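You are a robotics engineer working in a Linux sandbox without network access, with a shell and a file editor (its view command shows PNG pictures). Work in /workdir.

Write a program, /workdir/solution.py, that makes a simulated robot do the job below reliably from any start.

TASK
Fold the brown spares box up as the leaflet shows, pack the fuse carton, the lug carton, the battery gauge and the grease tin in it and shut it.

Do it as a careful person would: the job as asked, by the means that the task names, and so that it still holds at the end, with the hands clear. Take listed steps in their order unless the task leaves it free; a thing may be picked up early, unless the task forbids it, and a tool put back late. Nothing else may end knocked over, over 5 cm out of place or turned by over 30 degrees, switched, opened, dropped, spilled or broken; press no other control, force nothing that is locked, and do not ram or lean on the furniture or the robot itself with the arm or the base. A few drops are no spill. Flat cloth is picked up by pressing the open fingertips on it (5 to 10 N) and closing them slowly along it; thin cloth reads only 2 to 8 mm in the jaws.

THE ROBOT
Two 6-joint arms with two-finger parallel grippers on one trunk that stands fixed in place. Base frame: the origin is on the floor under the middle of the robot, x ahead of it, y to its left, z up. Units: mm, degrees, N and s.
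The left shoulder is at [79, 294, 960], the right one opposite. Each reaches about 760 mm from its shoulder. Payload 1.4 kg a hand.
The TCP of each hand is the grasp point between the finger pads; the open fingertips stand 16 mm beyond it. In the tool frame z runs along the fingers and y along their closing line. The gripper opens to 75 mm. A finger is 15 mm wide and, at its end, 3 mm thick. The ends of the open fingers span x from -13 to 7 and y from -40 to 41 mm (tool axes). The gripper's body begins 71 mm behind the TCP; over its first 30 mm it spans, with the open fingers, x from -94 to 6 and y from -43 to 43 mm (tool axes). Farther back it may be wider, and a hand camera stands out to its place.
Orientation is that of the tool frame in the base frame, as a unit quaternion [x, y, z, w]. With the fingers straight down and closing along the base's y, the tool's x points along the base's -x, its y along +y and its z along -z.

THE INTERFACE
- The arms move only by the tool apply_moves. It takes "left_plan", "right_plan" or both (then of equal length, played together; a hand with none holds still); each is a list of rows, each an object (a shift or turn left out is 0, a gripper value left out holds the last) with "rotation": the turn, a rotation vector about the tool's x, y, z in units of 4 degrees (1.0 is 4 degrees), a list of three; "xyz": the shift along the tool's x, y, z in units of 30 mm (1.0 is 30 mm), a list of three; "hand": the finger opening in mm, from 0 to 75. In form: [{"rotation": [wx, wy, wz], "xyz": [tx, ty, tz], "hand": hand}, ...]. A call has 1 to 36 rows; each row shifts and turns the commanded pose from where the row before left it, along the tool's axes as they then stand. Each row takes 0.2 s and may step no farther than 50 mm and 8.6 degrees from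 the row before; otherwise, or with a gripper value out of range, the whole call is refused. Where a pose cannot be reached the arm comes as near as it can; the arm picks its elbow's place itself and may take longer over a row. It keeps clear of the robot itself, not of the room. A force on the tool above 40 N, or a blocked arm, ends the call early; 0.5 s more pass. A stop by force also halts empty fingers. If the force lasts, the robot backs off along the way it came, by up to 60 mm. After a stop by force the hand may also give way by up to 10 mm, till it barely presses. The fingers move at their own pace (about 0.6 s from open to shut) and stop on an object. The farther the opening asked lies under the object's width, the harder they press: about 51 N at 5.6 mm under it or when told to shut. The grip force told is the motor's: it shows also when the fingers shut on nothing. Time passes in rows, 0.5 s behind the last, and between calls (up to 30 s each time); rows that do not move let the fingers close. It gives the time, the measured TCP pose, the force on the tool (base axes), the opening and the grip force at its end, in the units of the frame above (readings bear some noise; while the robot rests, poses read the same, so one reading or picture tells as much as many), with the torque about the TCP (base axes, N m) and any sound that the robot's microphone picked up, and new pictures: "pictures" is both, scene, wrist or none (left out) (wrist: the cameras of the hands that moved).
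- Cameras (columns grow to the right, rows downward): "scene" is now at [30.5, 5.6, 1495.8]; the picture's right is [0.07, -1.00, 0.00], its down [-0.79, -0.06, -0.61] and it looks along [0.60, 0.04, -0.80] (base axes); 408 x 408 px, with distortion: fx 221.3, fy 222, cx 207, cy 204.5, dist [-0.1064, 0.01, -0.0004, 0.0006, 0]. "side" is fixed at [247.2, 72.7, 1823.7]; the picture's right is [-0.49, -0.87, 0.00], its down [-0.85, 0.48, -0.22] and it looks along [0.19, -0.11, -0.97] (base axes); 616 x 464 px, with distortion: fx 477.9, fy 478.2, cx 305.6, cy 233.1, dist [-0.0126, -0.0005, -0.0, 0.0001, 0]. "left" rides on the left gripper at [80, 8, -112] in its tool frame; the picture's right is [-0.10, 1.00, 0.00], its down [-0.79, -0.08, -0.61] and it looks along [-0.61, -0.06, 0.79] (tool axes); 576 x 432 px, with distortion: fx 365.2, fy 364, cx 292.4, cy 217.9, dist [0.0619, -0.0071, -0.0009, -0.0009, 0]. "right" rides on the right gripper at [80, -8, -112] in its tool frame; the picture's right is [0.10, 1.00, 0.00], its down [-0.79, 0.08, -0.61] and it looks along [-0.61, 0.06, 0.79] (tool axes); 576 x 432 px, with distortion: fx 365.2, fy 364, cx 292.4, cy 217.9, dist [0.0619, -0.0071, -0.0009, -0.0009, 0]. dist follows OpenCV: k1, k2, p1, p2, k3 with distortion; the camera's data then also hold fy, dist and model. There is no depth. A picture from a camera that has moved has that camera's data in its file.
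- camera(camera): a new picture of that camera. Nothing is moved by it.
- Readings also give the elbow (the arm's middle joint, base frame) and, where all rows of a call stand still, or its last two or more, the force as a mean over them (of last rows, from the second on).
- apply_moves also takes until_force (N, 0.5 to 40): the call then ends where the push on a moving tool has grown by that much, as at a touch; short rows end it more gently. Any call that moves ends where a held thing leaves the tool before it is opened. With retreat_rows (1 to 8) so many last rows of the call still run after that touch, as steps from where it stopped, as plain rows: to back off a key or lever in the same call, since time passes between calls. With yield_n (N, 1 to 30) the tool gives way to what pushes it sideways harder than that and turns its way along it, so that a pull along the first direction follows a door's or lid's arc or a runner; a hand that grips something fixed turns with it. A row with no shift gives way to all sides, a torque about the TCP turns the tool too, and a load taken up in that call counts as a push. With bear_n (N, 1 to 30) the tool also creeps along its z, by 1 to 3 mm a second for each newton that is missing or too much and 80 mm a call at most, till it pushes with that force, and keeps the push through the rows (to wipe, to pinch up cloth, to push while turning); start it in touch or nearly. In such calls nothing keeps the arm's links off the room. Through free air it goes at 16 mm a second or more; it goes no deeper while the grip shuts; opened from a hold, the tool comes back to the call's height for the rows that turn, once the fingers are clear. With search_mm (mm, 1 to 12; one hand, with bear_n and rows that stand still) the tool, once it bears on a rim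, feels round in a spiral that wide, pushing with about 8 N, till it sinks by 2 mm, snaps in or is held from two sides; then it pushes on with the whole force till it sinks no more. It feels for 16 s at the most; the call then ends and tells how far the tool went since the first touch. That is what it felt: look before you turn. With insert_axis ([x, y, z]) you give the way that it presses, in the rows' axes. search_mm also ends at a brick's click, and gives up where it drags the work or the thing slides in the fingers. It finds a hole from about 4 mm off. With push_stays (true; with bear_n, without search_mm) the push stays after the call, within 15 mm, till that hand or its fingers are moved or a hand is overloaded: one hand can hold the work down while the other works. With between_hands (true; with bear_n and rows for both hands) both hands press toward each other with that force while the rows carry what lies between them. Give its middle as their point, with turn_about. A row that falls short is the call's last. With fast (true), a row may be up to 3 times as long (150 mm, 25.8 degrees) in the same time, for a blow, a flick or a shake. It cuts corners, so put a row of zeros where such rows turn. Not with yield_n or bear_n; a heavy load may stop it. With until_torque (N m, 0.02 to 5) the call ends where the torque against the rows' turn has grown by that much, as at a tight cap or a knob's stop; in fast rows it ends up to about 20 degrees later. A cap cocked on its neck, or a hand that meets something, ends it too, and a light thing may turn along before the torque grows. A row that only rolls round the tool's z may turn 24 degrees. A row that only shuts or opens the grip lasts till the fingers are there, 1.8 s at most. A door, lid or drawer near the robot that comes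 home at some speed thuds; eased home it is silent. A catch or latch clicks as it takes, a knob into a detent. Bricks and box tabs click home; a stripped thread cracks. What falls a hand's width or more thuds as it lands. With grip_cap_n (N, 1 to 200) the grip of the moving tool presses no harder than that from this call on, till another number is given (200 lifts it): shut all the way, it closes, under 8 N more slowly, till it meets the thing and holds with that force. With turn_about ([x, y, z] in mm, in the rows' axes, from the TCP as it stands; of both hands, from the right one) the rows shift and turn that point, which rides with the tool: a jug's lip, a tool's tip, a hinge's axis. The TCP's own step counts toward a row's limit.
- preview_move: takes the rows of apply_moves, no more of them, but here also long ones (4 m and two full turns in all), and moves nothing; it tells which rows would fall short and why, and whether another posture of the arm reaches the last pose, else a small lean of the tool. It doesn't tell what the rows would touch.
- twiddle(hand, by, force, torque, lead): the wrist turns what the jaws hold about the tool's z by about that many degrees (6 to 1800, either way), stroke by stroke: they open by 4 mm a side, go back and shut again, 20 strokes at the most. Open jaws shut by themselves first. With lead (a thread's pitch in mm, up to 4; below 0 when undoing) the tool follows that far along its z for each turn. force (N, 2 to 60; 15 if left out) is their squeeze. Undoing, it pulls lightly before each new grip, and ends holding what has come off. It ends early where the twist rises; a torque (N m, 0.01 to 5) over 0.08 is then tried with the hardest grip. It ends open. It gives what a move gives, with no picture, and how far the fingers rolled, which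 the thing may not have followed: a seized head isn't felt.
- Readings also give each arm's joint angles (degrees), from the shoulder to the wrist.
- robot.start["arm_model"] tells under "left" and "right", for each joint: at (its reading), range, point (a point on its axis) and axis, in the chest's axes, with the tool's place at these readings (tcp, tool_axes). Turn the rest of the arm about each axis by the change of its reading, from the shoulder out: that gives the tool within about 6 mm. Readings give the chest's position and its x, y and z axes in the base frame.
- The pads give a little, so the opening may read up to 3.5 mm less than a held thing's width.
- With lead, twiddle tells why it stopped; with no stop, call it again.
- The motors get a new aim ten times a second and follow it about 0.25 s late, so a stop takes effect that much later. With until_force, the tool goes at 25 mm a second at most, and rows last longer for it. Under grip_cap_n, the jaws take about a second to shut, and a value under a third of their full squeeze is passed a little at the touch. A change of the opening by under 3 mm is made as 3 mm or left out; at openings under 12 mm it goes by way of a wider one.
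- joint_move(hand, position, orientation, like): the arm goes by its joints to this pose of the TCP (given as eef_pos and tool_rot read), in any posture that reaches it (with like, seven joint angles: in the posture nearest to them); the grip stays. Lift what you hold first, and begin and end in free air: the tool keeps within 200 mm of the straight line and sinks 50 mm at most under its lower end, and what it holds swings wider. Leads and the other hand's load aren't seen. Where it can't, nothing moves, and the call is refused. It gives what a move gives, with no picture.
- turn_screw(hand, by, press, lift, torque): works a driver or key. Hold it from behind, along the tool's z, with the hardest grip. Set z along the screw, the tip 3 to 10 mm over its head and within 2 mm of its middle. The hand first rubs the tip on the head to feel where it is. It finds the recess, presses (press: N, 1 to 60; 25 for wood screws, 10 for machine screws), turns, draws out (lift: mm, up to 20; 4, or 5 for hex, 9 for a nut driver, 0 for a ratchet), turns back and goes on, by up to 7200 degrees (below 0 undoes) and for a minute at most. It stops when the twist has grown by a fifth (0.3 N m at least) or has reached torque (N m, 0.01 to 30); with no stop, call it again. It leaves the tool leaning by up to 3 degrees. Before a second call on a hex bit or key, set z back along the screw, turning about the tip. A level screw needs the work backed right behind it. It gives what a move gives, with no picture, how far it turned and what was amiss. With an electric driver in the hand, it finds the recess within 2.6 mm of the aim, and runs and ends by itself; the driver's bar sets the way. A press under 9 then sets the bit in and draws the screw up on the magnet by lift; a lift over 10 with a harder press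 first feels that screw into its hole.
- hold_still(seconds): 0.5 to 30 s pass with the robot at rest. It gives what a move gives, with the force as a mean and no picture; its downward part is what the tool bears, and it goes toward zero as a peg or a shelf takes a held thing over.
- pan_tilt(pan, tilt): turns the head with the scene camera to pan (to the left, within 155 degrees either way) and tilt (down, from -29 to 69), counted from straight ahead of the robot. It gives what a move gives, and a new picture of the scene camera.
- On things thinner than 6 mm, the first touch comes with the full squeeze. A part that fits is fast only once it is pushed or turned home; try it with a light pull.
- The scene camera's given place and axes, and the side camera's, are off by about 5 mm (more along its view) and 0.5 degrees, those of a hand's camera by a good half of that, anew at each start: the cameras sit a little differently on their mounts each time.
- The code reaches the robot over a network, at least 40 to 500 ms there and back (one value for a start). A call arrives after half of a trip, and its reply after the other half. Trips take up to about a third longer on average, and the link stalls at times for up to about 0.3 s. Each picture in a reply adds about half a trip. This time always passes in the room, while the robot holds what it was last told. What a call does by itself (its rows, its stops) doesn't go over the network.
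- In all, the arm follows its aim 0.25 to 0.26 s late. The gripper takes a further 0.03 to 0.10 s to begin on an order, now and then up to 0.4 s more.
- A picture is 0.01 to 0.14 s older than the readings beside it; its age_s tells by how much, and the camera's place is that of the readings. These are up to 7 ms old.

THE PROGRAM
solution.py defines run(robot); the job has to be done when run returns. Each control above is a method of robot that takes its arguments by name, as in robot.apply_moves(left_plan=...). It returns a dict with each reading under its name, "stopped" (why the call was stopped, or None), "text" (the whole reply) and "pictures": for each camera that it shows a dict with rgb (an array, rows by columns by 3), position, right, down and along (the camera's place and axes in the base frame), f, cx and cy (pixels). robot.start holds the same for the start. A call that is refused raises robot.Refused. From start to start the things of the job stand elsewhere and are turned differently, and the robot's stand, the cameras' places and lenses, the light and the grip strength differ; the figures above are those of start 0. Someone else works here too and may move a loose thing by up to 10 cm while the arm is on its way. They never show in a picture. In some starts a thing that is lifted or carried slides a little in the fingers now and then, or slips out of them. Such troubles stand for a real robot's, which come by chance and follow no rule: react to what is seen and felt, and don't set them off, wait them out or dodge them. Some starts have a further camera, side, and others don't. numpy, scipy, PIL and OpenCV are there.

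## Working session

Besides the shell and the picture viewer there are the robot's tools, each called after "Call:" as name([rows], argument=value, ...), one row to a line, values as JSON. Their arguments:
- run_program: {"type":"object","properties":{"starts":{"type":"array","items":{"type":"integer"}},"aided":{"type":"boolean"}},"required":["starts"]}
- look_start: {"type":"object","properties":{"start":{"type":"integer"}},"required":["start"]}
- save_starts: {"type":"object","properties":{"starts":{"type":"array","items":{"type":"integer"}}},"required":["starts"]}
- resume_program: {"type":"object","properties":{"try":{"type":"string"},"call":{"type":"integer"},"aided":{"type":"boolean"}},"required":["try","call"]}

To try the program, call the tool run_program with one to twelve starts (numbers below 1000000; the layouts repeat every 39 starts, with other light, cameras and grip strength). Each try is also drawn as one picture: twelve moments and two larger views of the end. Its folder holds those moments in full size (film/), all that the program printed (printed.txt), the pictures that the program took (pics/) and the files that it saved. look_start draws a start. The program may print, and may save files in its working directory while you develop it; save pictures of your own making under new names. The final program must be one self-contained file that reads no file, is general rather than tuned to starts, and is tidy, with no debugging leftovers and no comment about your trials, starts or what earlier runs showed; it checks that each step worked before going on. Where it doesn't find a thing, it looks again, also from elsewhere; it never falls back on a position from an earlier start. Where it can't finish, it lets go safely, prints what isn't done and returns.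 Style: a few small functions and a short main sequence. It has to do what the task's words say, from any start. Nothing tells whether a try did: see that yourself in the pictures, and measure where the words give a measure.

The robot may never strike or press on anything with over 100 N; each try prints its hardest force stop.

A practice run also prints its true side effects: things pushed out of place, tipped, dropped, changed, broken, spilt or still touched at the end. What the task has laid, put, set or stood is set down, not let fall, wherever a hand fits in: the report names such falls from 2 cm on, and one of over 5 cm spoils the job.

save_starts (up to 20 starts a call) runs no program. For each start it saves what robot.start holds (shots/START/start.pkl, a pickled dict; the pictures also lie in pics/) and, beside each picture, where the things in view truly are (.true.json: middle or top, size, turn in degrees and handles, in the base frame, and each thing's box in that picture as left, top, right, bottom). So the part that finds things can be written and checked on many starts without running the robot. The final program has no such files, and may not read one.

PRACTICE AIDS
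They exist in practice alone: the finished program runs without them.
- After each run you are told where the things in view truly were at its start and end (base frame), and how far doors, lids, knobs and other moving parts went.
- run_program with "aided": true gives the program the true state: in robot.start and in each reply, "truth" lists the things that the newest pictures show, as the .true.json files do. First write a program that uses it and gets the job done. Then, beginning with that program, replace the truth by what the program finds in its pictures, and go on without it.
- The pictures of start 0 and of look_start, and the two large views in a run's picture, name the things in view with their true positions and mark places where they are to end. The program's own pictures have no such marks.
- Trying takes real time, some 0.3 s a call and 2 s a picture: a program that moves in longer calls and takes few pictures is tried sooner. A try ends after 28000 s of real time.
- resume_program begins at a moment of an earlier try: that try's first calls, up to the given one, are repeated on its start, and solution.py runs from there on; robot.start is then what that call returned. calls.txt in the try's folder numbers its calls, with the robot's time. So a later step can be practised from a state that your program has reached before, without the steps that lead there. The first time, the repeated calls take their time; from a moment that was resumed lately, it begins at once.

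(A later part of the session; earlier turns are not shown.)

```bash
cd /workdir && cat src/d_see.py src/e_find.py
```

```text
# ---------------------------------------------------------------- pictures

SEEN_TIP = vec(5.7, 2, 16)


def sample(image, uv):
    """The image at these pixel places; not a number outside it."""
    if not uv.size:
        return np.zeros(uv.shape[:-1])
    flat = uv.astype(np.float32).reshape(-1, uv.shape[-2], 2)
    parts = [cv2.remap(image, u[..., 0], u[..., 1], cv2.INTER_LINEAR, borderMode=cv2.BORDER_CONSTANT,
                       borderValue=(np.nan,) * 4) for u in np.array_split(flat, len(flat) // 30000 + 1)]
    return np.concatenate(parts).reshape(uv.shape[:-1] + image.shape[2:])


def shoot(robot, camera):
    return robot.camera(camera=camera)['pictures'][camera]


class View:
    """A picture with its lens and its camera's pose (R, t) in the base frame."""
    table_edge = -np.inf

    def __init__(self, picture, gains=1):
        self.f = vec(picture['f'], picture.get('fy', picture['f']))
        self.c = vec(picture['cx'], picture['cy'])
        self.dist = vec(*picture.get('dist', [0] * 5))
        u, _, v = np.linalg.svd(np.array([picture['right'], picture['down'], picture['along']], float).T)
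        self.R, self.t = u @ v, vec(*picture['position'])
        self.rgb = cv2.GaussianBlur((picture['rgb'] * gains).astype(np.float32), (0, 0), .7)
        self.brown = (self.rgb[..., 0] - self.rgb[..., 2]) / (self.rgb.sum(2) + 30)
        self.shade = np.log(self.rgb.sum(2) + 30)

    def lens(self, Y):
        z = np.maximum(Y[..., 2], 1)
        x, y = Y[..., 0] / z, Y[..., 1] / z
        r2 = np.minimum(x * x + y * y, 2.5)
        k1, k2, p1, p2, k3 = self.dist
        g = 1 + r2 * (k1 + r2 * (k2 + r2 * k3))
        return np.stack([x * g + 2 * p1 * x * y + p2 * (r2 + 2 * x * x),
                         y * g + p1 * (r2 + 2 * y * y) + 2 * p2 * x * y], -1) * self.f + self.c

    def pixels(self, X):
        return self.lens((X - self.t) @ self.R)

    def rays(self, uv):
        K = np.array([[self.f[0], 0, self.c[0]], [0, self.f[1], self.c[1]], [0, 0, 1]])
        n = cv2.undistortPointsIter(np.array(uv, float).reshape(-1, 1, 2), K, self.dist, None, None, (3, 30, 1e-9))
        return np.c_[n[:, 0], np.ones(len(n))] @ self.R.T

    def on_level(self, uv, z):
        rays = self.rays(uv)
        return self.t + rays * ((z - self.t[2]) / rays[:, 2:])

    def hide(self, balls):
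        """Blank out what these balls cover."""
        depth, mask = (balls[:, :3] - self.t) @ self.R[:, 2], np.zeros(self.brown.shape, np.uint8)
        for (u, v), r, z in zip(self.pixels(balls[:, :3]), balls[:, 3], depth):
            if z > 40:
                cv2.circle(mask, (int(u), int(v)), int((1.2 * r + 10) * self.f[0] / z), 1, -1)
        self.rgb[mask > 0] = self.brown[mask > 0] = np.nan


class HandView(View):
    """A new picture of an arm's own camera, with the fingers masked."""

    def __init__(self, arm):
        super().__init__(shoot(arm.robot, arm.side), arm.gains)
        R = self.R @ arm.camera[0].T
        self.q = joints(ROOTS[arm.side], self.t - R @ arm.camera[1], R)
        self.arm, self.torque, self.slack, self.width = arm, arm.torque, arm.slack, arm.width
        self.place()
        R, t = self.mounted()
        hand = np.zeros(self.brown.shape, np.uint8)
        finger = np.array([(8, -2, 18), (8, 5, 18), (-12, -2, 18), (-12, 5, 18), (8, -2, -70), (8, 30, -70),
                           (-90, -2, -70), (-90, 15, -70)]) + vec(0, self.width / 2, 0)
        for part in (finger, finger * vec(1, -1, 1), np.array(list(itertools.product((8, -94), (-70, 70), (-66, -90))))):
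            cv2.fillConvexPoly(hand, cv2.convexHull(self.lens((part - t) @ R).astype(np.int32)), 1)
        self.brown[cv2.dilate(hand, np.ones((9, 9), np.uint8)) > 0] = np.nan

    def mounted(self):
        return turned(self.arm.mount[3:]) @ self.arm.camera[0], self.arm.camera[1] + self.arm.mount[:3]

    def modelled(self):
        p, R = chain(self.arm.root, self.q + self.arm.joint_error(self.q, self.torque, self.slack))[:2]
        Q, t = self.mounted()
        return R @ Q, p + R @ t

    def place(self):
        self.R, self.t = self.modelled()

    def tip_pixels(self):
        R, t = self.mounted()
        tip = SEEN_TIP + vec(0, self.width / 2, 0)
        return self.lens((np.array([tip, tip * vec(1, -1, 1)]) - t) @ R)


def rough_match(view, box, span=30, turn=8, step=3):
    """Shift and turn a view over the table until the flat blank's outline fits; gives the score."""
    xs, ys = np.arange(-220, 220, 1.5), np.arange(-260, 390, 1.5)
    grid = box.t + np.stack([*np.meshgrid(xs, ys), np.full((len(ys), len(xs)), 2.)], -1) @ box.R.T
    top = sample(view.brown, view.pixels(grid))
    top[(grid - view.t) @ view.R[:, 2] < 20] = np.nan
    top = cv2.GaussianBlur(np.nan_to_num(np.clip(top / .06, -1, 1)).astype(np.float32), (0, 0), 1)
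    rim = box.contours(view.t)[0] & (EDGE_PANEL > 0)
    P, out, eye = EDGE_AT[rim][::2, :2], EDGE_OUT[rim][::2, :2], (view.t - box.t) @ box.R
    d = np.arange(-span, span + .1, step)
    shifts, tried = np.stack(np.meshgrid(d, d), -1).reshape(-1, 1, 2), []
    for a in np.arange(-turn, turn + .1, 1.5):
        Q = turned(a * EZ)[:2, :2]
        inner, outer = (sample(top, ((P + k * out - eye[:2]) @ Q.T + eye[:2] + shifts - (xs[0], ys[0])) / 1.5)
                        for k in (-3, 3))
        score = np.nansum(np.minimum(inner, -outer).clip(-.5, 1) - .5 * (-inner).clip(0, 1), 1)
        score -= .03 * np.hypot(*shifts[:, 0].T) + .1 * abs(a)
        tried.append((score.max(), a, *shifts[score.argmax(), 0]))
    score, a, dx, dy = max(tried)
    view.R, view.t = turned(-a * EZ) @ view.R, view.t - turned(-a * EZ) @ box.way(dx, dy)
    return score


class Edges:
    """Where the box's edges are found in a view, within a reach (pixels) of where they should be."""

    def __init__(self, view, box, reach, skip=()):
        P, out, normal = box.edges()
        clear, over = box.contours(view.t, view.table_edge)
        wanted = np.array([not set(skip) & set(lineage(name)) for name in PANELS])[EDGE_PANEL]
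        index = np.nonzero((clear | over) & wanted & ((P - view.t) @ view.R[:, 2] > 30))[0]
        P, out, normal, clear = P[index], out[index], normal[index], clear[index]
        face = -HALF * np.sign(dot(view.t - P, normal) * dot(view.t - P, out))[:, None]
        uv, along, outward = view.pixels(P + normal * face + np.stack([0 * out, cross(out, normal), out]))
        n = unit((along - uv)[:, ::-1] * (1, -1))
        n *= np.sign(dot(outward - uv, n))[:, None]
        s = np.arange(-reach - 3, reach + 3.1)
        brown, shade = (sample(image, uv[:, None] + s[:, None] * n[:, None]) for image in (view.brown, view.shade))
        inner, outer, s = (brown[:, :-6] + brown[:, 1:-5]) / 2, (brown[:, 6:] + brown[:, 5:-1]) / 2, s[3:-3]
        drop = np.where(clear[:, None], (outer < .02) * (brown[:, 2:-4] - brown[:, 4:-2]) / .04,
                        abs(shade[:, 2:-4] - shade[:, 4:-2]) / .12)
        drop = np.nan_to_num(drop * (inner > .04))
        k, i = (drop * (1 - .3 * (s / reach) ** 2)).argmax(1), np.arange(len(P))
        good = (drop[i, k] > 1) & (k > 0) & (k < len(s) - 1)
        k = k.clip(1, len(s) - 2)
        a, b, c = drop[i, k - 1], drop[i, k], drop[i, k + 1]
        off = s[k] + np.clip((a - c) / (2 * (a - 2 * b + c) - 1e-9), -1, 1)
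        self.view, self.index, self.face, self.n = view, index[good], face[good], n[good]
        self.seen, self.weight = (uv + off[:, None] * n)[good], np.where(clear, 1, .4)[good]
        inner, outer = inner[:, reach], outer[:, reach]
        shown = np.isfinite(inner + outer)
        self.found, self.wrong = (good & clear).sum(), (~good & ((inner < -.04) | clear & (abs(outer - .2) < .12))).sum()
        merit = np.where(good, 1 - .5 * (off / reach) ** 2, -.3 - .7 * (inner < 0) - .3 * clear * (outer > .04))
        self.score = (merit * np.where(clear, 1, .6) * norm(along - uv) * norm(P - view.t) / view.f[0])[shown].sum()

    def misfit(self, edges):
        P, _, normal = (part[self.index] for part in edges)
        return dot(self.view.pixels(P + normal * self.face) - self.seen, self.n)


def fit_box(views, box, loose, slack, creases={}, reaches=(6, 4, 3, 3), skip=()):
    """Fit the box's place (loose: mm, degrees), some creases and the views' poses (slack) to the card's edges."""
    spread = np.r_[loose[0], loose, list(creases.values()), np.tile(np.repeat(slack, 3), len(views))]
    poses, x = [(view.R, view.t) for view in views], np.zeros(len(spread))

    def state(x):
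        place, angles, moves = np.split(x * spread, (3, 3 + len(creases)))
        for view, (R, t), move in zip(views, poses, moves.reshape(-1, 6)):
            view.R, view.t = turned(move[3:]) @ R, t + move[:3]
        return Box(*(box.place + place), {**box.angles, **{n: box.angles[n] + d for n, d in zip(creases, angles)}})

    def misfit(x):
        edges = state(x).edges()
        return np.concatenate([match.misfit(edges) for match in matches])
    for reach in reaches:
        guess = state(x)
        matches = [Edges(view, guess, reach, skip) for view in views]
        r = misfit(x)
        J = np.array([(misfit(x + e / 100) - r) * 100 for e in np.eye(len(x))]).T
        for _ in range(3):
            w = .25 * np.concatenate([match.weight for match in matches]) / (1 + (4 * r / reach) ** 2)
            H = J.T @ (J * w[:, None]) + np.eye(len(x))
            x = x - np.linalg.solve(H, J.T @ (w * r) + x)
            r = misfit(x)
    found = state(x)
    found.support, found.wrong = np.sum([(match.found, match.wrong) for match in matches], axis=0)
    found.doubt = np.linalg.inv(H) * np.outer(spread, spread)
    return found


def agrees(fit):
    return fit.wrong < 12 + .4 * fit.support


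def fingertips(views):
    """Where the two open fingers end in a hand's pictures, or None."""
    image, found = np.percentile([v.rgb.max(2) for v in views], 70, axis=0).astype(np.float32), []
    for u, v in views[0].tip_pixels().astype(int) - 30:
        patch = cv2.resize(image[v:v + 60, u:u + 60], None, fx=4, fy=4, interpolation=cv2.INTER_CUBIC)
        dark = patch < (np.percentile(patch, 2) + np.median(patch[:40])) / 2
        _, labels = cv2.connectedComponents(dark.astype(np.uint8))
        low = labels[-1][labels[-1] > 0]
        ys, xs = np.nonzero(labels == np.bincount(low).argmax()) if len(low) else ([0], [0])
        end = xs[ys < min(ys) + 12] if min(ys) > 4 else [0]
        if not 8 < np.ptp(end) < 44:
            return None
        found.append((u + (end.mean() + .5) / 4 - .5, v + ys.min() / 4 - .5))
    return np.array(found)
# ---------------------------------------------------------------- finding things in the head camera's picture

CELL = 4
GRID = np.stack(np.meshgrid(np.arange(0, 1100, CELL), np.arange(-800, 800, CELL), [TABLE], indexing='ij'), -1)[:, :, 0]


def white_balance(picture):
    """The gains that give the table its usual blue in a camera's picture."""
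    view = View(picture)
    seen = sample(view.rgb, view.pixels(GRID[90:160, 70:330])).reshape(-1, 3) + 1
    tint = seen[:, 0] / seen[:, 2]
    return vec(72, 90, 111) / np.median(seen[tint <= np.nanpercentile(tint, 50)], axis=0)


class Table:
    """The table's near edge and the leaflet that stands on it."""

    def __init__(self, view):
        blue = np.nan_to_num(sample(view.brown, view.pixels(GRID[:, 75:-75])) / -.08).clip(0, 1).mean(1)
        self.edge = GRID[2 + np.argmax(blue[4:150] - blue[:146]), 0, 0] + 10
        pale, along, found = np.log(view.rgb.min(2) + 5), np.arange(-400, 600, 10), []
        xs = self.edge + np.arange(270, 560, CELL)
        for angle in np.arange(-21, 21.1, 1.5):
            R = turned(angle * EZ)
            line = xs[:, None, None] * EX + along[:, None] * R[:, 1] + TABLE * EZ
            (p0, b0), (p1, b1), (_, b2) = ([sample(image, view.pixels(line + d * R[:, 0])) for image in (pale, view.brown)]
                                           for d in (-8, 10, 25))
            foot = np.nan_to_num(least((p1 - p0) / .7, 1.5 - abs(b1) / .07, 1.5 - abs(b2) / .07), nan=.2).clip(0, 1)
            score = cv2.blur(foot, (41, 1))
            i, j = np.unravel_index(score.argmax(), score.shape)
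            found.append((score[i, j], angle, *line[i, j]))
        self.score, angle, *foot = max(found)
        self.foot, self.R = np.array(foot), turned(angle * EZ)

    def leaflet_gap(self, balls):
        behind, along, up = np.moveaxis((balls[..., :3] - self.foot) @ self.R, -1, 0)
        return (-least(behind - .35 * up, 225 - abs(along), 290 - up) - balls[..., 3]).min(-1)

    def before_leaflet(self, points):
        """Which points of the table's top no part of the leaflet covers in the picture."""
        behind, along, _ = np.moveaxis((points - self.foot) @ self.R, -1, 0)
        return (points[..., 0] > self.edge) & (points[..., 0] < self.edge + 660) & (
            (behind < 0) | (abs(along) > 225 + .45 * behind))


def free_cells(view, table):
    """The cells with nothing but bare table for a hand's width round them."""
    bare = (sample(view.brown, view.pixels(GRID)) < -.035) & table.before_leaflet(GRID)
    return cv2.blur(bare.astype(np.float32), (31, 31), borderType=cv2.BORDER_CONSTANT) > .985


def locate(view, table, guess, turns):
    """The box's rough place: where its outline, turned by one of these angles, best covers the brown."""
    brown = np.nan_to_num(sample(view.brown, view.pixels(GRID)) / .06 - .5).clip(-1, 1)
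    brown = np.where(table.before_leaflet(GRID), brown, np.minimum(brown, 0)).astype(np.float32)
    brown, half, found = np.pad(brown, 90), 90, []
    for turn in turns:
        box, shape = guess.moved(guess.x, guess.y, guess.yaw + turn), np.zeros((2 * half + 1,) * 2, np.uint8)
        for name in PANELS:
            ray = box.outline(name) - view.t
            seen = view.t + ray * (TABLE - view.t[2]) / ray[:, 2:] - box.t
            cv2.fillConvexPoly(shape, (seen[:, 1::-1] / CELL + half).round().astype(np.int32), 1)
        pattern = 2 * shape.astype(np.float32) - cv2.dilate(shape, np.ones((9, 9), np.uint8))
        score = cv2.matchTemplate(brown, pattern, cv2.TM_CCORR) / abs(pattern).sum()
        i, j = np.unravel_index(score.argmax(), score.shape)
        found.append((score[i, j], *GRID[i, j, :2], box.yaw))
    return guess.moved(*max(found)[1:])


def match(views, box, reach=4, skip=()):
    return sum(Edges(view, box, reach, skip).score for view in views)


def refolded(views, box, names):
    """The box with these creases at the angles that match the views best."""
    turns = [(name, None) for name in names] + [(PANELS[name][0], name) for name in names if PANELS[name][0] in names]
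    for span in (150, 30, 10)[:1 + 2 * (len(turns) > 1)]:
        for name, child in turns:
            now = box.angles
            changes = [d for d in range(-span, span + 1, 5) if -3 - 45 * ('ear' in title(name)) < now[name] + d < 112]
            tried = [(d, box.bent({name: now[name] + d, **({child: now[child] - d} if child else {})})) for d in changes]
            box = max(tried, key=lambda option: match(views, option[1]) - .1 * abs(option[0]), default=(0, box))[1]
    return box


def settled(views, guess, skip):
    views = list(map(copy, views))
    box = fit_box(views, guess, (10, 3), (1, .2), reaches=(16, 10, 6, 4, 3), skip=skip)
    return match(views, box, 3, skip), box, views


def find_box(views, table, guess, before):
    """The box in these views (the head's first), or None; before holds the earlier angles of the creases in doubt."""
    for span in (21, 180):
        rough = locate(views[0], table, guess, range(-span, span + 1, 3))
        _, box, seen = max((settled(views, start, before) for start in (guess, rough)), key=lambda option: option[0])
        box = max((refolded(seen, start, before) for start in (box, box.bent(before))[:1 + (len(before) > 1)]),
                  key=partial(match, seen))
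        limbs = {lineage(name)[-2] for name in before}
        raised = {name: angle for name, angle in box.angles.items() if abs(angle) > 3}
        box = fit_box(seen, box, (3, 1), (1, .2), {n: 3 for n in {**raised, **before} if limbs & set(lineage(n))})
        if agrees(box):
            return box
        before = {**{name: guess.angles[name] for name in raised}, **before}
```

```bash
cd /workdir && cat src/f_plan.py src/g_move.py src/h_cal.py
```

```text
# ---------------------------------------------------------------- planning: which arm, which way, and where the box has to lie

PRESS_TILTS, PRESS_TURNS = map(np.array, zip(*(
    (tilt, frame(turned(az * EZ) @ vec(sind(tilt), 0, -cosd(tilt)), turned(roll * EZ) @ EX))
    for tilt in (0, 15, 30, 45) for az in range(0, 360, 45 if tilt else 360) for roll in range(0, 360, 45))))
ENOUGH, AMPLE = 5, 18


class Task:
    """One thing to do to the box. Its ways are (cost, way); path gives a way's key steps; result, the angles after it."""
    touches, after, hold, held, result, tried, tries, finished = (), (), 0, None, {}, (), 4, False

    def ready(self):
        return all(task.finished for task in self.after)

    def costs(self):
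        """What each arm and way costs; one that was tried before costs more."""
        return np.array([[cost + 4 * self.tried.count((i, k)) for k, (cost, _) in enumerate(self.ways)] for i in (0, 1)])

    def swept(self, box):
        """The box as it comes nearest to the hand that holds it down."""
        return box

    def limits(self):
        """The most room that each arm and way can have, wherever the box lies."""
        return 30

    def footing(self, way):
        """Points of the box frame that have to lie on the table."""
        return [(0, 0)]


def arm_room(world, arm, steps, hand=HAND_OUTLINE, items=None):
    """How far an arm keeps from its joints' limits, its trunk, the other arm and the things on the table at each step."""
    balls, items = arm.balls(steps, hand), world.item_balls() if items is None else items
    low = np.where(balls[..., 3] > 14, balls[..., 2] - balls[..., 3] - (balls[..., 3] > 25) * 15, np.inf).min(-1)
    aims, spring = arm.aims(steps), arm.load(steps) / STIFFNESS
    give = norm(chain(arm.root, arm.angles(steps) + spring)[0] - steps.p)
    return least(2 * joint_margin(aims) + 2, 2 * joint_margin(aims - spring) + 4, (118 - give) / 2.5, trunk_gap(balls) - 18,
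                 3 * (low - TABLE) + 3, world.table.leaflet_gap(balls) - 10, 2 * gap(balls, items) + 10,
                 gap(balls, world.other(arm).parked) - 30, 30)


def placed(places, points, free=False):
    """Box frame points, or free vectors, for each of many places (x, y, yaw) of the box."""
    moved = np.einsum('pij,...j->p...i', turned(places[:, 2:] * EZ), points)
    return moved if free else moved + (places * (1, 1, 0)).reshape((-1,) + (1,) * (points.ndim - 1) + (3,))


def unplaced(places, balls):
    """Each place's set of balls in the frame of the box that lies there."""
    return with_radii((balls[..., :3] - (places * (1, 1, 0))[:, None]) @ turned(places[:, 2:] * EZ), balls[..., 3])


def way_rooms(world, task, places):
    """The room that each place, arm and way leaves for a task."""
    box, ready = world.box.moved(0, 0, 0), task.ready()
    steps = stack([stack(task.path(box, way)) for _, way in task.ways])
    fixed = 3 * box.gap(hand_balls(*steps.parts[:3]), task.touches).min(-1) + 12 if ready else 30
    footing = placed(places, np.array([[(x, y, 0) for x, y in task.footing(way)] for _, way in task.ways]))
    fixed = np.minimum(fixed, footing[..., 0].min(-1) - world.table.edge)
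    steps = Step(placed(places, steps.p), placed(places, steps.R.swapaxes(-1, -2), True).swapaxes(-1, -2),
                 np.broadcast_to(steps.opening, (len(places),) + steps.opening.shape),
                 placed(places, steps.force, True), placed(places, steps.moment, True))
    rooms = np.full((len(places), 2, len(task.ways)), -99.)
    for i, arm in enumerate(world.arms):
        near = np.nonzero((fixed > 0) & (joint_margin(arm.angles(steps)).min(-1) > -3))
        if len(near[0]):
            wrist = arm.balls(steps[near], HAND_OUTLINE)[:, :, len(HAND_OUTLINE):].reshape(len(near[0]), -1, 4)
            rooms[:, i][near] = least(fixed[near], arm_room(world, arm, steps[near]).min(-1),
                                      2 * box.gap(unplaced(places[near[0]], wrist), box.flat()))
    return np.minimum(rooms, task.limits())


def presses(world, arm, box, tips, force, items=None):
    """Steps with which a shut hand can press on these points, their room and their cost."""
    spot, turn = np.indices((len(tips), len(PRESS_TURNS))).reshape(2, -1)
    R, force = PRESS_TURNS[turn], np.tile(-force * EZ, (len(spot), 1))
    steps = Step(tips[spot] - R @ TIP, R, 0. * spot, force, cross(R @ TIP, force) / 1000)
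    near = (joint_margin(arm.angles(steps)) > 0) & (tips[spot, 0] > world.table.edge + 12)
    steps, cost = steps[near], (.15 * PRESS_TILTS[turn] + .5 * spot)[near]
    return steps, least(arm_room(world, arm, steps, items=items), arm_room(world, arm, steps.but(60 * EZ), items=items),
                        2 * box.gap(arm.balls(steps)[:, ::2], box.flat())), cost


def apart(arm, steps, other, other_steps):
    """The room between two arms, as they stand and as they are aimed."""
    return np.minimum(gap(arm.balls(steps), other.balls(other_steps)) - 12,
                      gap(arm.aimed_balls(steps), other.aimed_balls(other_steps)) - 20)


def best_hold(world, box, task, arm, way):
    """The best step for the other hand to hold the box down with, and its room."""
    holder, path = world.other(arm), stack(task.path(box, way)[:task.held])
    swept = task.swept(box)
    steps, room, cost = presses(world, holder, swept, box.spots(task.holds(way)), task.hold)
    room = np.minimum(room, gap(holder.balls(steps, HAND_OUTLINE), arm.balls(path, HAND_OUTLINE)) - 25)
    best = np.argsort(cost - room)[:25]
    if not len(best):
        return None, -99
    room = least(room[best], apart(holder, steps[best], arm, path), 2 * swept.gap(holder.balls(steps[best]), box.flat()))
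    if task.held:
        room = least(room, *(apart(holder, steps[best].back(d), arm, path[-1:]) for d in (0, 55)))
    k = np.argmax(room - cost[best] * (room > ENOUGH))
    return steps[best[k]], room[k]


def best_plan(world, box, task, need):
    """The numbers of the arm and the way, and the other hand's hold, to do a task where this box lies; or None."""
    rooms = way_rooms(world, task, vec(*box.place)[None])[0]
    order = np.argsort((task.costs() - rooms).ravel())
    for i, k in [ik for ik in zip(*np.unravel_index(order, rooms.shape)) if rooms[ik] >= need][:4]:
        hold, room = best_hold(world, box, task, world.arms[i], task.ways[k][1]) if task.hold else (None, need)
        if room >= need:
            return i, k, hold


def lying_room(world, places):
    """For places of the box: the room to the leaflet, to the table's edge and the trunk, and to each loose item."""
    box = world.box.moved(0, 0, 0)
    corners = placed(places, box.corners())
    weight = placed(places, np.average([box.outline(n).mean(0) for n in PANELS], 0, [AREAS[n] for n in PANELS]))
    firm = least(weight[:, 0] - 45, places[:, 0] - 55) - world.table.edge
    clear = np.minimum(norm(corners[..., :2]).min(-1) - 130, trunk_gap(with_radii(corners, 20)))
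    return (world.table.leaflet_gap(with_radii(corners, 25)), np.minimum(firm, clear),
            box.gap(unplaced(places, world.item_balls())[:, :, None]))


def slide_paths(world, start, places, count):
    """The box's way to each place, drawn back from the leaflet where need be."""
    paths = start + (places - start)[:, None] * np.linspace(0, 1, count)[:, None]
    back = np.minimum(lying_room(world, paths.reshape(-1, 3))[0], 0).reshape(-1, count)
    paths[:, 1:, 0] += 1.05 * back[:, 1:]
    return paths


def slide_rooms(world, start, places):
    """For slides to these places: whether the box stays on the table, and which items are in its way."""
    _, firm, items = lying_room(world, slide_paths(world, start, places, 7)[:, 1:].reshape(-1, 3))
    items = items.reshape(len(places), 6, len(world.items)) - vec(0, 0, 0, 0, 0, 40)[:, None]
    return firm.reshape(-1, 6).min(1) > -10, (items < 0).any(1)


def slide_length(start, places):
    return norm((places - start) * (1, 1, 4))


def open_places(world):
    """Places where the box can lie, and be slid on from."""
    box, edge = world.box, world.table.edge
    places = np.array(list(itertools.product(np.arange(max(edge + 62, 260), min(edge + 340, 620), 20),
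                                             np.arange(-225, 251, 50) + world.rng.uniform(0, 50),
                                             box.yaw + (np.arange(-180, 181, 15) if box.handles() else ZERO[:1]))))
    places = places[np.minimum(*lying_room(world, places)[:2]) > 5]
    if box.handles():
        grips = [way_rooms(world, Handle(name), places) for name in box.handles()]
        places = places[np.max(grips, axis=(0, 2, 3)) > ENOUGH + 6]
    return places


def good_places(world, tasks, places):
    """Those of the places where a task that is due can be done, the ones that suit most tasks first."""
    box, start = world.box, vec(*world.box.place)
    rooms = np.array([way_rooms(world, task, places).max((1, 2), initial=-99) for task in tasks])
    ready = np.array([task.ready() for task in tasks])
    score = np.where(ready, 1, .4) @ np.interp(rooms, (ENOUGH, AMPLE, 30), (0, 1, 1.1))
    score -= 1.5 * slide_rooms(world, start, places)[1].sum(1) + slide_length(start, places) / 500
    for need, count in ((AMPLE, 25), (ENOUGH + 4, 120)):
        fresh = (rooms[ready] >= need).any(0)
        for _ in range(min(count, fresh.sum())):
            k = np.argmax(score + 99 * fresh)
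            if fresh[k] and any(best_plan(world, box.moved(*places[k]), task, need * .7)
                                for task, room in zip(tasks, rooms[:, k]) if room >= need and task.ready()):
                yield places[k]
                fresh &= slide_length(places[k], places) > 110
            fresh[k] = False
# ---------------------------------------------------------------- moving the arms and the box

def route(world, arm, goal, wide):
    """Steps through free air to a goal, keeping wider of the box by so much."""
    other, start, end = world.other(arm), arm.angles(arm.step), arm.angles(goal)
    others = np.vstack([other.balls(other.step), other.aimed_balls(other.step)])
    count = int(abs((end - start) * vec(1, 1, 1, .5, .5, .4)).max() / 4) + 3
    s, rng, best = np.linspace(0, 1, count)[:, None], np.random.default_rng(0), (-99, None)
    for tries, spread in ((1, 0), (30, .6), (40, 1.2), (60, 2.2)):
        bends = spread * rng.normal(size=(2, tries, 1, 6)) * vec(8, 8, 8, 12, 12, 25)
        q = start + s * (end - start) + sind(180 * s) * (bends[0] + spread * vec(0, -8, -4, 10, 0, 0))
        q += sind(360 * s) * bends[1] / 2
        openings = np.tile(arm.step.opening + s[:, 0] * (goal.opening - arm.step.opening), (tries, 1))
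        steps = Step(*chain(arm.root, q)[:2], openings, 0 * q[..., :3], 0 * q[..., :3])
        balls = arm.balls(steps)
        room = least(arm_room(world, arm, steps, HAND), gap(balls, others) - 20, world.box.gap(balls) - 5 - wide,
                     (balls[..., 2] - balls[..., 3]).min(-1) - TABLE - 20 - wide)
        spare = room.min(1) - min(12, room[0, 0] - 2, room[0, -1] - 2)
        if spare.max() > best[0]:
            best = spare.max(), steps[spare.argmax()]
        if best[0] >= 0:
            break
    if best[0] < -10:
        raise Trouble('there is no free way for the %s arm' % arm.side)
    return [best[1][i] for i in range(1, count)]


def travel(world, arm, goal, wide=0):
    arm.go(*route(world, arm, goal, wide), pace=32 - .5 * wide)


def approach(world, arm, goal, wide=0):
    """Travel to a place over the box; gives the box as the hand sees it from there."""
    travel(world, arm, goal, wide)
    return world.look(arm)


def park(world, *arms):
    """Bring arms out of the way, and the robot's aim for them back in step with ours."""
    for arm in arms:
        if norm(arm.step.p - arm.home.p) > 10:
            travel(world, arm, arm.home)
        if abs(arm.q - arm.wish).max() > 2:
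            arm.read(arm.robot.joint_move(hand=arm.side, position=arm.sent[0].tolist(),
                                          orientation=Rotation.from_matrix(arm.sent[1]).as_quat().tolist()))


def press_down(world, arm, step):
    """Bring a shut hand down on the card."""
    approach(world, arm, step.but(60 * EZ))
    arm.go(step.but(6 * EZ), pace=15)
    arm.go(step.but(), step, pace=4)


def lift_off(arm):
    arm.go(arm.step.but(), arm.step.but(60 * EZ), pace=10)
# ---------------------------------------------------------------- calibration on the flat blank

def viewpoints(world, arm, count, tries=5000):
    """Varied poses from which the hand's camera sees much of the blank's outline."""
    rng, box, P = np.random.default_rng(0), world.box, world.box.edges()[0][world.box.contours(ROOTS['left'])[0]][::2]
    R = turned(turned(rng.uniform(0, 360, (tries, 1)) * EZ)[..., 0] * rng.uniform(0, 42, (tries, 1))) @ DOWN
    R = R @ turned(rng.uniform(0, 360, (tries, 1)) * EZ)
    p = box.t + rng.uniform((-170, -210, 80), (170, 330, 160), (tries, 3)) @ box.R.T
    steps = Step(p, R, np.full(tries, 75.), 0 * p, 0 * p)
    steps = steps[arm_room(world, arm, steps) > 22]
    Y = (P - (steps.p + steps.R @ arm.camera[1])[:, None]) @ steps.R @ arm.camera[0]
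    seen = (abs(Y[..., 0]) < .72 * Y[..., 2]) & (abs(Y[..., 1] + .3 * Y[..., 2]) < .25 * Y[..., 2]) & (Y[..., 2] < 380)
    balls, other = arm.balls(steps, HAND_OUTLINE), world.other(arm)
    free = ((balls[..., 2] - balls[..., 3]).min(-1) > TABLE + 55) & (gap(balls, other.balls(other.step)) > 70)
    free &= box.gap(balls) > 50
    found = [k for k in np.nonzero(free & (seen.sum(1) > 35))[0] if np.linalg.eigvalsh(np.cov(P[seen[k], :2].T))[0] > 400]
    if len(found) < count:
        raise Trouble('the blank is out of reach')
    steps, merit = steps[found], seen[found].sum(1) / 5
    q = arm.angles(steps) * vec(2, 2, 2, 1, 1, .6)
    far, chosen = norm(q[:, None] - q), [merit.argmax()]
    while len(chosen) < count:
        chosen.append(np.argmax(far[chosen].min(0) + merit))
    order = [chosen.pop(0)]
    while chosen:
        order.append(chosen.pop(np.argmin(far[order[-1], chosen])))
    return [steps[k] for k in order]


def sighting(view, box, rough):
    """A view's true pose, found from the flat blank, with its weight matrix; None if too little fits."""
    view.place()
    if rough:
        rough_match(view, box)
    fit = fit_box([view], box, (0, 0), (15, 5), reaches=(14, 10, 6, 4, 3, 3))
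    spread = fit.doubt[3:, 3:] + np.diag(np.repeat((.6, .15), 3) ** 2)
    return (view, view.R, view.t, np.linalg.cholesky(np.linalg.inv(spread)).T) if fit.support > 55 else None


def adjust(arm, sightings, tips=None):
    """Fit an arm's joint offsets, give, camera mount and root to the sightings; gives the median misfit."""
    spread = np.r_[.7, 1, 1, 3, 3, 3, 0, .03, .05, .1, .1, 0, 3, 3, 3, .4, .4, .4, 12, 8, 5]

    def misfit(x):
        arm.offset, flex, arm.mount, shift = np.split(x * spread, (6, 12, 18))
        arm.flex, arm.root, r = FLEX + flex, ROOTS[arm.side] + shift, [x]
        for view, R, t, W in sightings:
            Q, p = view.modelled()
            r.append(W @ np.r_[p - t, turn_of(Q @ R.T)])
        if tips is not None:
            r.append((sightings[0][0].tip_pixels() - tips).ravel() / 1.2)
        return np.concatenate(r)
    x = least_squares(misfit, np.zeros(len(spread)), loss='soft_l1', f_scale=2, max_nfev=15).x
    return np.median(abs(misfit(x)[len(x):])) if sightings else np.inf


def calibrate(world, arm):
    """Learn where an arm truly is from its camera's views of the flat blank."""
    box, views, sightings, lags = world.box, [], [], []
    for step in viewpoints(world, arm, 12):
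        try:
            travel(world, arm, step)
        except Trouble:
            continue
        views.append(HandView(arm))
        lags.append(arm.q - arm.wish + arm.droop)
        arm.droop = np.mean(lags, axis=0)
        sightings += filter(None, [sighting(views[-1], box, rough=True)])
        adjust(arm, sightings)
        arm.step = Step(*chain(arm.root, arm.aim + arm.joint_error(arm.aim, 0, 0))[:2], 75)
    park(world, arm)
    for rough in (True, False):
        sightings = list(filter(None, (sighting(view, box, rough) for view in views)))
        misfit = adjust(arm, sightings, fingertips(views) if sightings else None)
    return misfit if len(sightings) > 5 else np.inf
```

```bash
cd /workdir && cat src/i_fold.py
```

```text
# ---------------------------------------------------------------- the folds

def crease_line(box, name, along):
    """A point of a panel's crease, the crease's axis, and the way out from it over the flat blank."""
    parent, hinge, axis, _ = PANELS[name]
    return box.at(*(hinge + along * axis), parent), box.way(*axis, parent), box.way(*cross(EZ, axis), parent)


def astride(out, outer, tilt, roll):
    """Fingers down and closing along out, with this finger outermost; tilted along the crease and rolled about it."""
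    return turned(roll * cross(out, EZ)) @ turned(-tilt * out) @ frame(-EZ, outer * cross(EZ, out))


class Pinch(Task):
    """Start a flat panel's fold: one fingertip presses beside the crease, the other's pad rolls the edge up."""
    inset, squeeze, press, roll, ease, tries = 5, 20, 14, 49, 0, 14

    def __init__(self, name, width, goal, shift, after=()):
        self.name, self.width, self.goal, self.after, self.result = name, width, goal, after, {name: goal}
        self.ways = [(.1 * abs(along), (along, outer)) for along in (0, shift, -shift) for outer in (1, -1)]
        self.touches = [n for n in PANELS if name in lineage(n)] + lineage(name)

    def __str__(self):
        return 'lifting the ' + title(self.name)

    def done(self, box):
        return box.angles[self.name] >= self.goal - self.ease * len(self.tried)

    def step(self, box, way, roll, opening, inset, lift=0, inner=0, outer=0, moment=0):
        along, finger = way
        point, axis, out = crease_line(box, self.name, along)
        tip = point - inset * out + (HALF + lift) * EZ
        step = with_tip(tip, astride(out, finger, 0, roll), opening, -finger)
        return step.pushing(-inner * EZ, tip, moment * axis).pushing(-outer * EZ, step.tip(finger))

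    def hover(self, box, way):
        return self.step(box, way, -3, 75, 14, 60)

    def path(self, box, way):
        return [self.hover(box, way), self.step(box, way, -4, self.width + self.inset + 4, self.inset, 0, self.press, 3),
                self.step(box, way, self.roll, self.width, 0, 0, self.press, 0, .25)]

    def footing(self, way):
        point, _, out = crease_line(Box(0, 0, 0), self.name, way[0])
        return [(point + d * out)[:2] for d in (-20, self.width + 10)]

    def do(self, world, arm, way, _):
        box = approach(world, arm, self.hover(world.box, way))
        rest, (point, axis, out) = box.angles[self.name], crease_line(box, self.name, way[0])
        opening, roll = self.width * cosd(rest) + self.inset + 3.5, self.roll if rest < 26 else 30
        at, level, d, press = partial(self.step, box, way), -np.degrees(np.arcsin(3 / opening)), self.inset, self.press

        def inset():
            return np.clip((point - arm.pose().tip(-way[1])) @ out, -5, 20)
        arm.go(at(level, opening, d, 30), at(level, opening, d, 8), pace=15)
        d += self.inset - inset()
        arm.go(at(level, opening, d, 5), at(level, opening, d), at(level, opening, d, 0, press / 2, press / 2 - 1), pace=4)
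        level += turn_of(arm.pose().R @ arm.step.R.T) @ axis
        d, lift = inset(), (arm.pose().tip(-way[1]) - arm.step.tip(-way[1]))[2]
        arm.go(at(level, opening, d, lift, press - 1, 3), pace=4)
        arm.grip = self.squeeze
        arm.go(*[at(level, opening - 5 - self.inset + d, d, lift, press - 1, 3)] * 3, pace=3)
        d, width = inset(), arm.width
        arm.go(at(level + 2, width, d, lift, press, 0, .12), at(roll, width, d, lift, press, 0, .25), pace=80)
        print(' w%.0f>%.0f d%.0f>%.0f' % (width, arm.width, d, inset()), end='')
        d = inset()
        arm.go(at(roll / 2, arm.width, d, lift, 8), pace=25)
        arm.grip = 0
        arm.go(at(roll / 2, opening + 4, d, lift, 2), at(10, opening + 4, d, 20), pace=8)
        arm.go(self.hover(box, way), pace=20)


class TopPinch(Pinch):
    """The fingertip keeps off the narrow wall top, or the inner wall's crease would give instead."""
    inset, squeeze, press, roll, ease = 9, 15, 16, 43, .8


class Twist(Task):
    """Take a panel by its faces and fold it far past square, since the card springs back."""

    def __init__(self, name, goal=0, after=()):
        self.name, self.goal, self.after, self.result = name, goal, after, {name: 87}
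        self.touches = [n for n in PANELS if name in lineage(n)]

    def __str__(self):
        return 'folding the ' + title(self.name)

    def done(self, box):
        return box.angles[self.name] >= self.goal - 2.5 * len(self.tried)

    def step(self, box, way, angle, opening, back=0):
        tip, lean, finger = way
        box, z = box.bent({self.name: angle}), turned(lean * EZ) @ cross(PANELS[self.name][2], EZ)
        R = frame(box.way(*z, self.name), finger * box.way(*cross(EZ, z), self.name))
        return with_tip(box.at(*tip, HALF, self.name) - back * R[:, 2], R, opening)

    def check_grip(self, arm):
        arm.wait()
        if arm.width < .8:
            raise Trouble('the fingers missed the ' + title(self.name))


class Handle(Twist):
    """A raised panel that hinges on one lying on the table; pushing down on the crease keeps that one there."""

    def __init__(self, name, goal=0, after=()):
        super().__init__(name, goal, after)
        _, hinge, axis, outline = PANELS[name]
        self.out = cross(EZ, axis)
        self.width = ((outline - hinge) @ self.out).max()
        depth = max(19, self.width - 27)
        self.ways = [(.1 * abs(lean) + .05 * abs(along), ((hinge + along * axis + depth * self.out)[:2], lean, finger))
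                     for along in (0, 30, -30) for lean in (0, 15, -15, 30, -30, 45, -45) for finger in (1, -1)]

    def loaded(self, box, way, angle, moment=0, down=8):
        point, axis, _ = crease_line(box, self.name, 0)
        step = self.step(box, way, angle, 3)
        return step.pushing(-down * EZ, point + axis * ((step.tip() - point) @ axis), moment * axis)

    def path(self, box, way):
        return [self.step(box, way, 82, 55, 45), self.step(box, way, 82, 55), self.loaded(box, way, 87, 0, 3)]

    def footing(self, way):
        return [way[0] - 20 * self.out[:2]]

    def take(self, world, arm, way):
        box = approach(world, arm, self.step(world.box, way, 82, 55, 45))
        rest, out = box.angles[self.name], crease_line(box, self.name, 0)[2]
        shift = out * max(0, self.width * cosd(rest) - 21) - EZ * np.interp(rest, (35, 60), (7, 0))
        arm.go(*(step.but(shift) for step in Handle.path(self, box, way)[:2]))
        arm.grip = 200
        arm.go(self.loaded(box, way, 87, 0, 3), pace=6)
        self.check_grip(arm)
        return box

    def leave(self, world, arm, way, box):
        arm.grip, world.box = 0, box
        arm.go(self.step(box, way, 89, 55))
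        arm.go(self.step(box, way, 85, 55, 45))


class Wall(Handle):
    def __init__(self, name, goal, after, turns):
        super().__init__(name, goal, after)
        self.turns = turns
        self.result.update({ear: -28 for ear in PANELS if PANELS[ear][0] == name})

    def path(self, box, way):
        return super().path(box, way)[::2] + [self.loaded(box, way, *turn) for turn in (self.turns[0], self.turns[-1])]

    def footing(self, way):
        return [way[0] - d * self.out[:2] for d in (10, 140)]

    def do(self, world, arm, way, _):
        box = self.take(world, arm, way)
        arm.go(*(self.loaded(box, way, *turn) for turn in self.turns), pace=8)
        world.robot.hold_still(seconds=20)
        arm.go(self.loaded(box, way, 120, 0, 5), self.loaded(box, way, 90, 0, 3))
        self.leave(world, arm, way, box)


def best_handle(world, path, need):
    """The handle, arm and way that take the box along a path, or None."""
    found = []
    for handle in map(Handle, world.box.handles()):
        rooms, costs = way_rooms(world, handle, path).min(0), handle.costs()
        found += [(rooms[i, k] - costs[i, k], handle, world.arms[i], handle.ways[k][1]) for i, k in np.argwhere(rooms >= need)]
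    return max(found, key=lambda option: option[0])[1:] if found else None


def best_tow(world, tips, shift, items=None):
    """The arm and its step to pull a thing along with a fingertip on one of these points."""
    found = []
    for arm in world.arms:
        steps, room, cost = presses(world, arm, world.box, tips, 7, items)
        room = least(room, *(arm_room(world, arm, steps.but(shift + up * EZ), items=items) for up in (0, 60)))
        found += [(room[k] - cost[k], arm, steps[k]) for k in np.argsort(cost - room)[:1] if room[k] > ENOUGH]
    return max(found, key=lambda option: option[0])[1:] if found else None


def tow(world, arm, step, shift):
    press_down(world, arm, step)
    arm.go(*(step.but(part * shift).pushing(step.force + 3.3 * unit(shift)) for part in (.1, 1)), pace=8)
    lift_off(arm)
    park(world, arm)


def slide(world, handle, arm, way, path):
    """Slide the box along a path by a raised side."""
    world.before = {handle.name: world.box.angles[handle.name]}
    box = handle.take(world, arm, way).bent({handle.name: max(45, world.before[handle.name])})
    boxes = [box.moved(*p) for p in path + np.linspace(vec(*box.place) - path[0], 0, len(path))]
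    drag = .8 + .3 * len(world.packed)
    arm.go(*(handle.loaded(b, way, 89, 0, 1).pushing(drag * unit(b.t - a.t)) for a, b in zip(boxes, boxes[1:])), pace=18)
    handle.leave(world, arm, way, boxes[-1])
    park(world, arm)


def sliding(world, start, place, need=ENOUGH):
    """A move that takes the box from one place to another, or None."""
    path = slide_paths(world, start, place[None], int(slide_length(start, place) / 35) + 3)[0]
    grip, shift = best_handle(world, path, need), (place - start) * (1, 1, 0)
    if grip:
        return partial(slide, world, *grip, path)
    if abs(place[2] - start[2]) < 1:
        grip = best_tow(world, world.box.moved(*start).spots([(0, 45), (30, 45), (-30, 45)]), shift)
        return grip and partial(tow, world, *grip, shift)


def first_leg(world, goal, places, legs):
    """The goal, or a place on the way at which to change grip, and the move that takes the box there; or None."""
    start = vec(*world.box.place)
    (firm, blocked), gone, left = slide_rooms(world, start, places), slide_length(start, places), slide_length(goal, places)
    firm &= (gone > 15) & (left < slide_length(start, goal) - 80 if legs > 2 else slide_rooms(world, goal, places)[0])
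    detour = (left + gone / (legs - 1) + 200 * blocked.sum(1)) * world.rng.uniform(1, 1.3, len(places)) * (left > 0)
    for k in [k for k in np.argsort(detour) if firm[k]][:25 * legs]:
        move = sliding(world, start, places[k])
        if move and (legs > 2 or not left[k] or sliding(world, places[k], goal, ENOUGH + 5)):
            return places[k], move


class Ear(Twist):
    """An ear of a standing side, taken from above while the other hand holds the box down."""
    hold = 12

    def __init__(self, name, goal, after):
        super().__init__(name, goal, after)
        self.s, self.f = name[1], PANELS[name][2][0]
        self.ways = [(.1 * abs(lean - 10) + 4 * (finger < 0),
                      (vec(138 - 16 * cosd(lean), 112 - 16 * sind(lean)) * (self.s, self.f),
                       self.s * self.f * (lean - 90), self.s * self.f * finger))
                     for finger, leans in ((1, (-15, 0, 15, 30, 45)), (-1, (15, 25, 35, 45))) for lean in leans]

    def path(self, box, way):
        if not self.ready():
            box = box.bent({('side', self.s): 88, self.name: -30})
        rest = box.angles[self.name]
        return [self.step(box, way, *at) for at in ((rest, 30, 40), (rest, 30), (.7 * rest + 46, 3),
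                                                    (.3 * rest + 107, 3), (153, 3), (85, 20, 40))]

    def holds(self, way):
        return [(x, y) for y in (-self.f * 45, 110, 170, -100, 240) for x in (-60 * self.s, 0, 60 * self.s)]

    def do(self, world, arm, way, hold):
        box = approach(world, arm, self.path(world.box, way)[0])
        rest, (point, axis, _) = box.angles[self.name], crease_line(box, self.name, 0)
        lever = (point - hold.tip()) * (1, 1, 0)

        def turning(angle, moment):
            force = 1000 * moment * axis[2] * cross(lever, EZ) / (lever @ lever)
            return self.step(box, way, angle, 3).pushing(force, point, moment * axis)
        arm.go(*self.path(box, way)[:2])
        arm.grip = 200
        arm.go(turning(rest, 0))
        self.check_grip(arm)
        arm.go(*(turning(angle, .08) for angle in np.linspace(rest, 153, 14)[1:]), turning(153, .25), pace=10)
        world.robot.hold_still(seconds=10)
        arm.go(*(turning(angle, 0) for angle in (136, 119, 102, 85)))
        arm.grip = 0
        arm.go(self.step(box, way, 85, 20))
        arm.go(self.step(box, way, 85, 20, 40))
```

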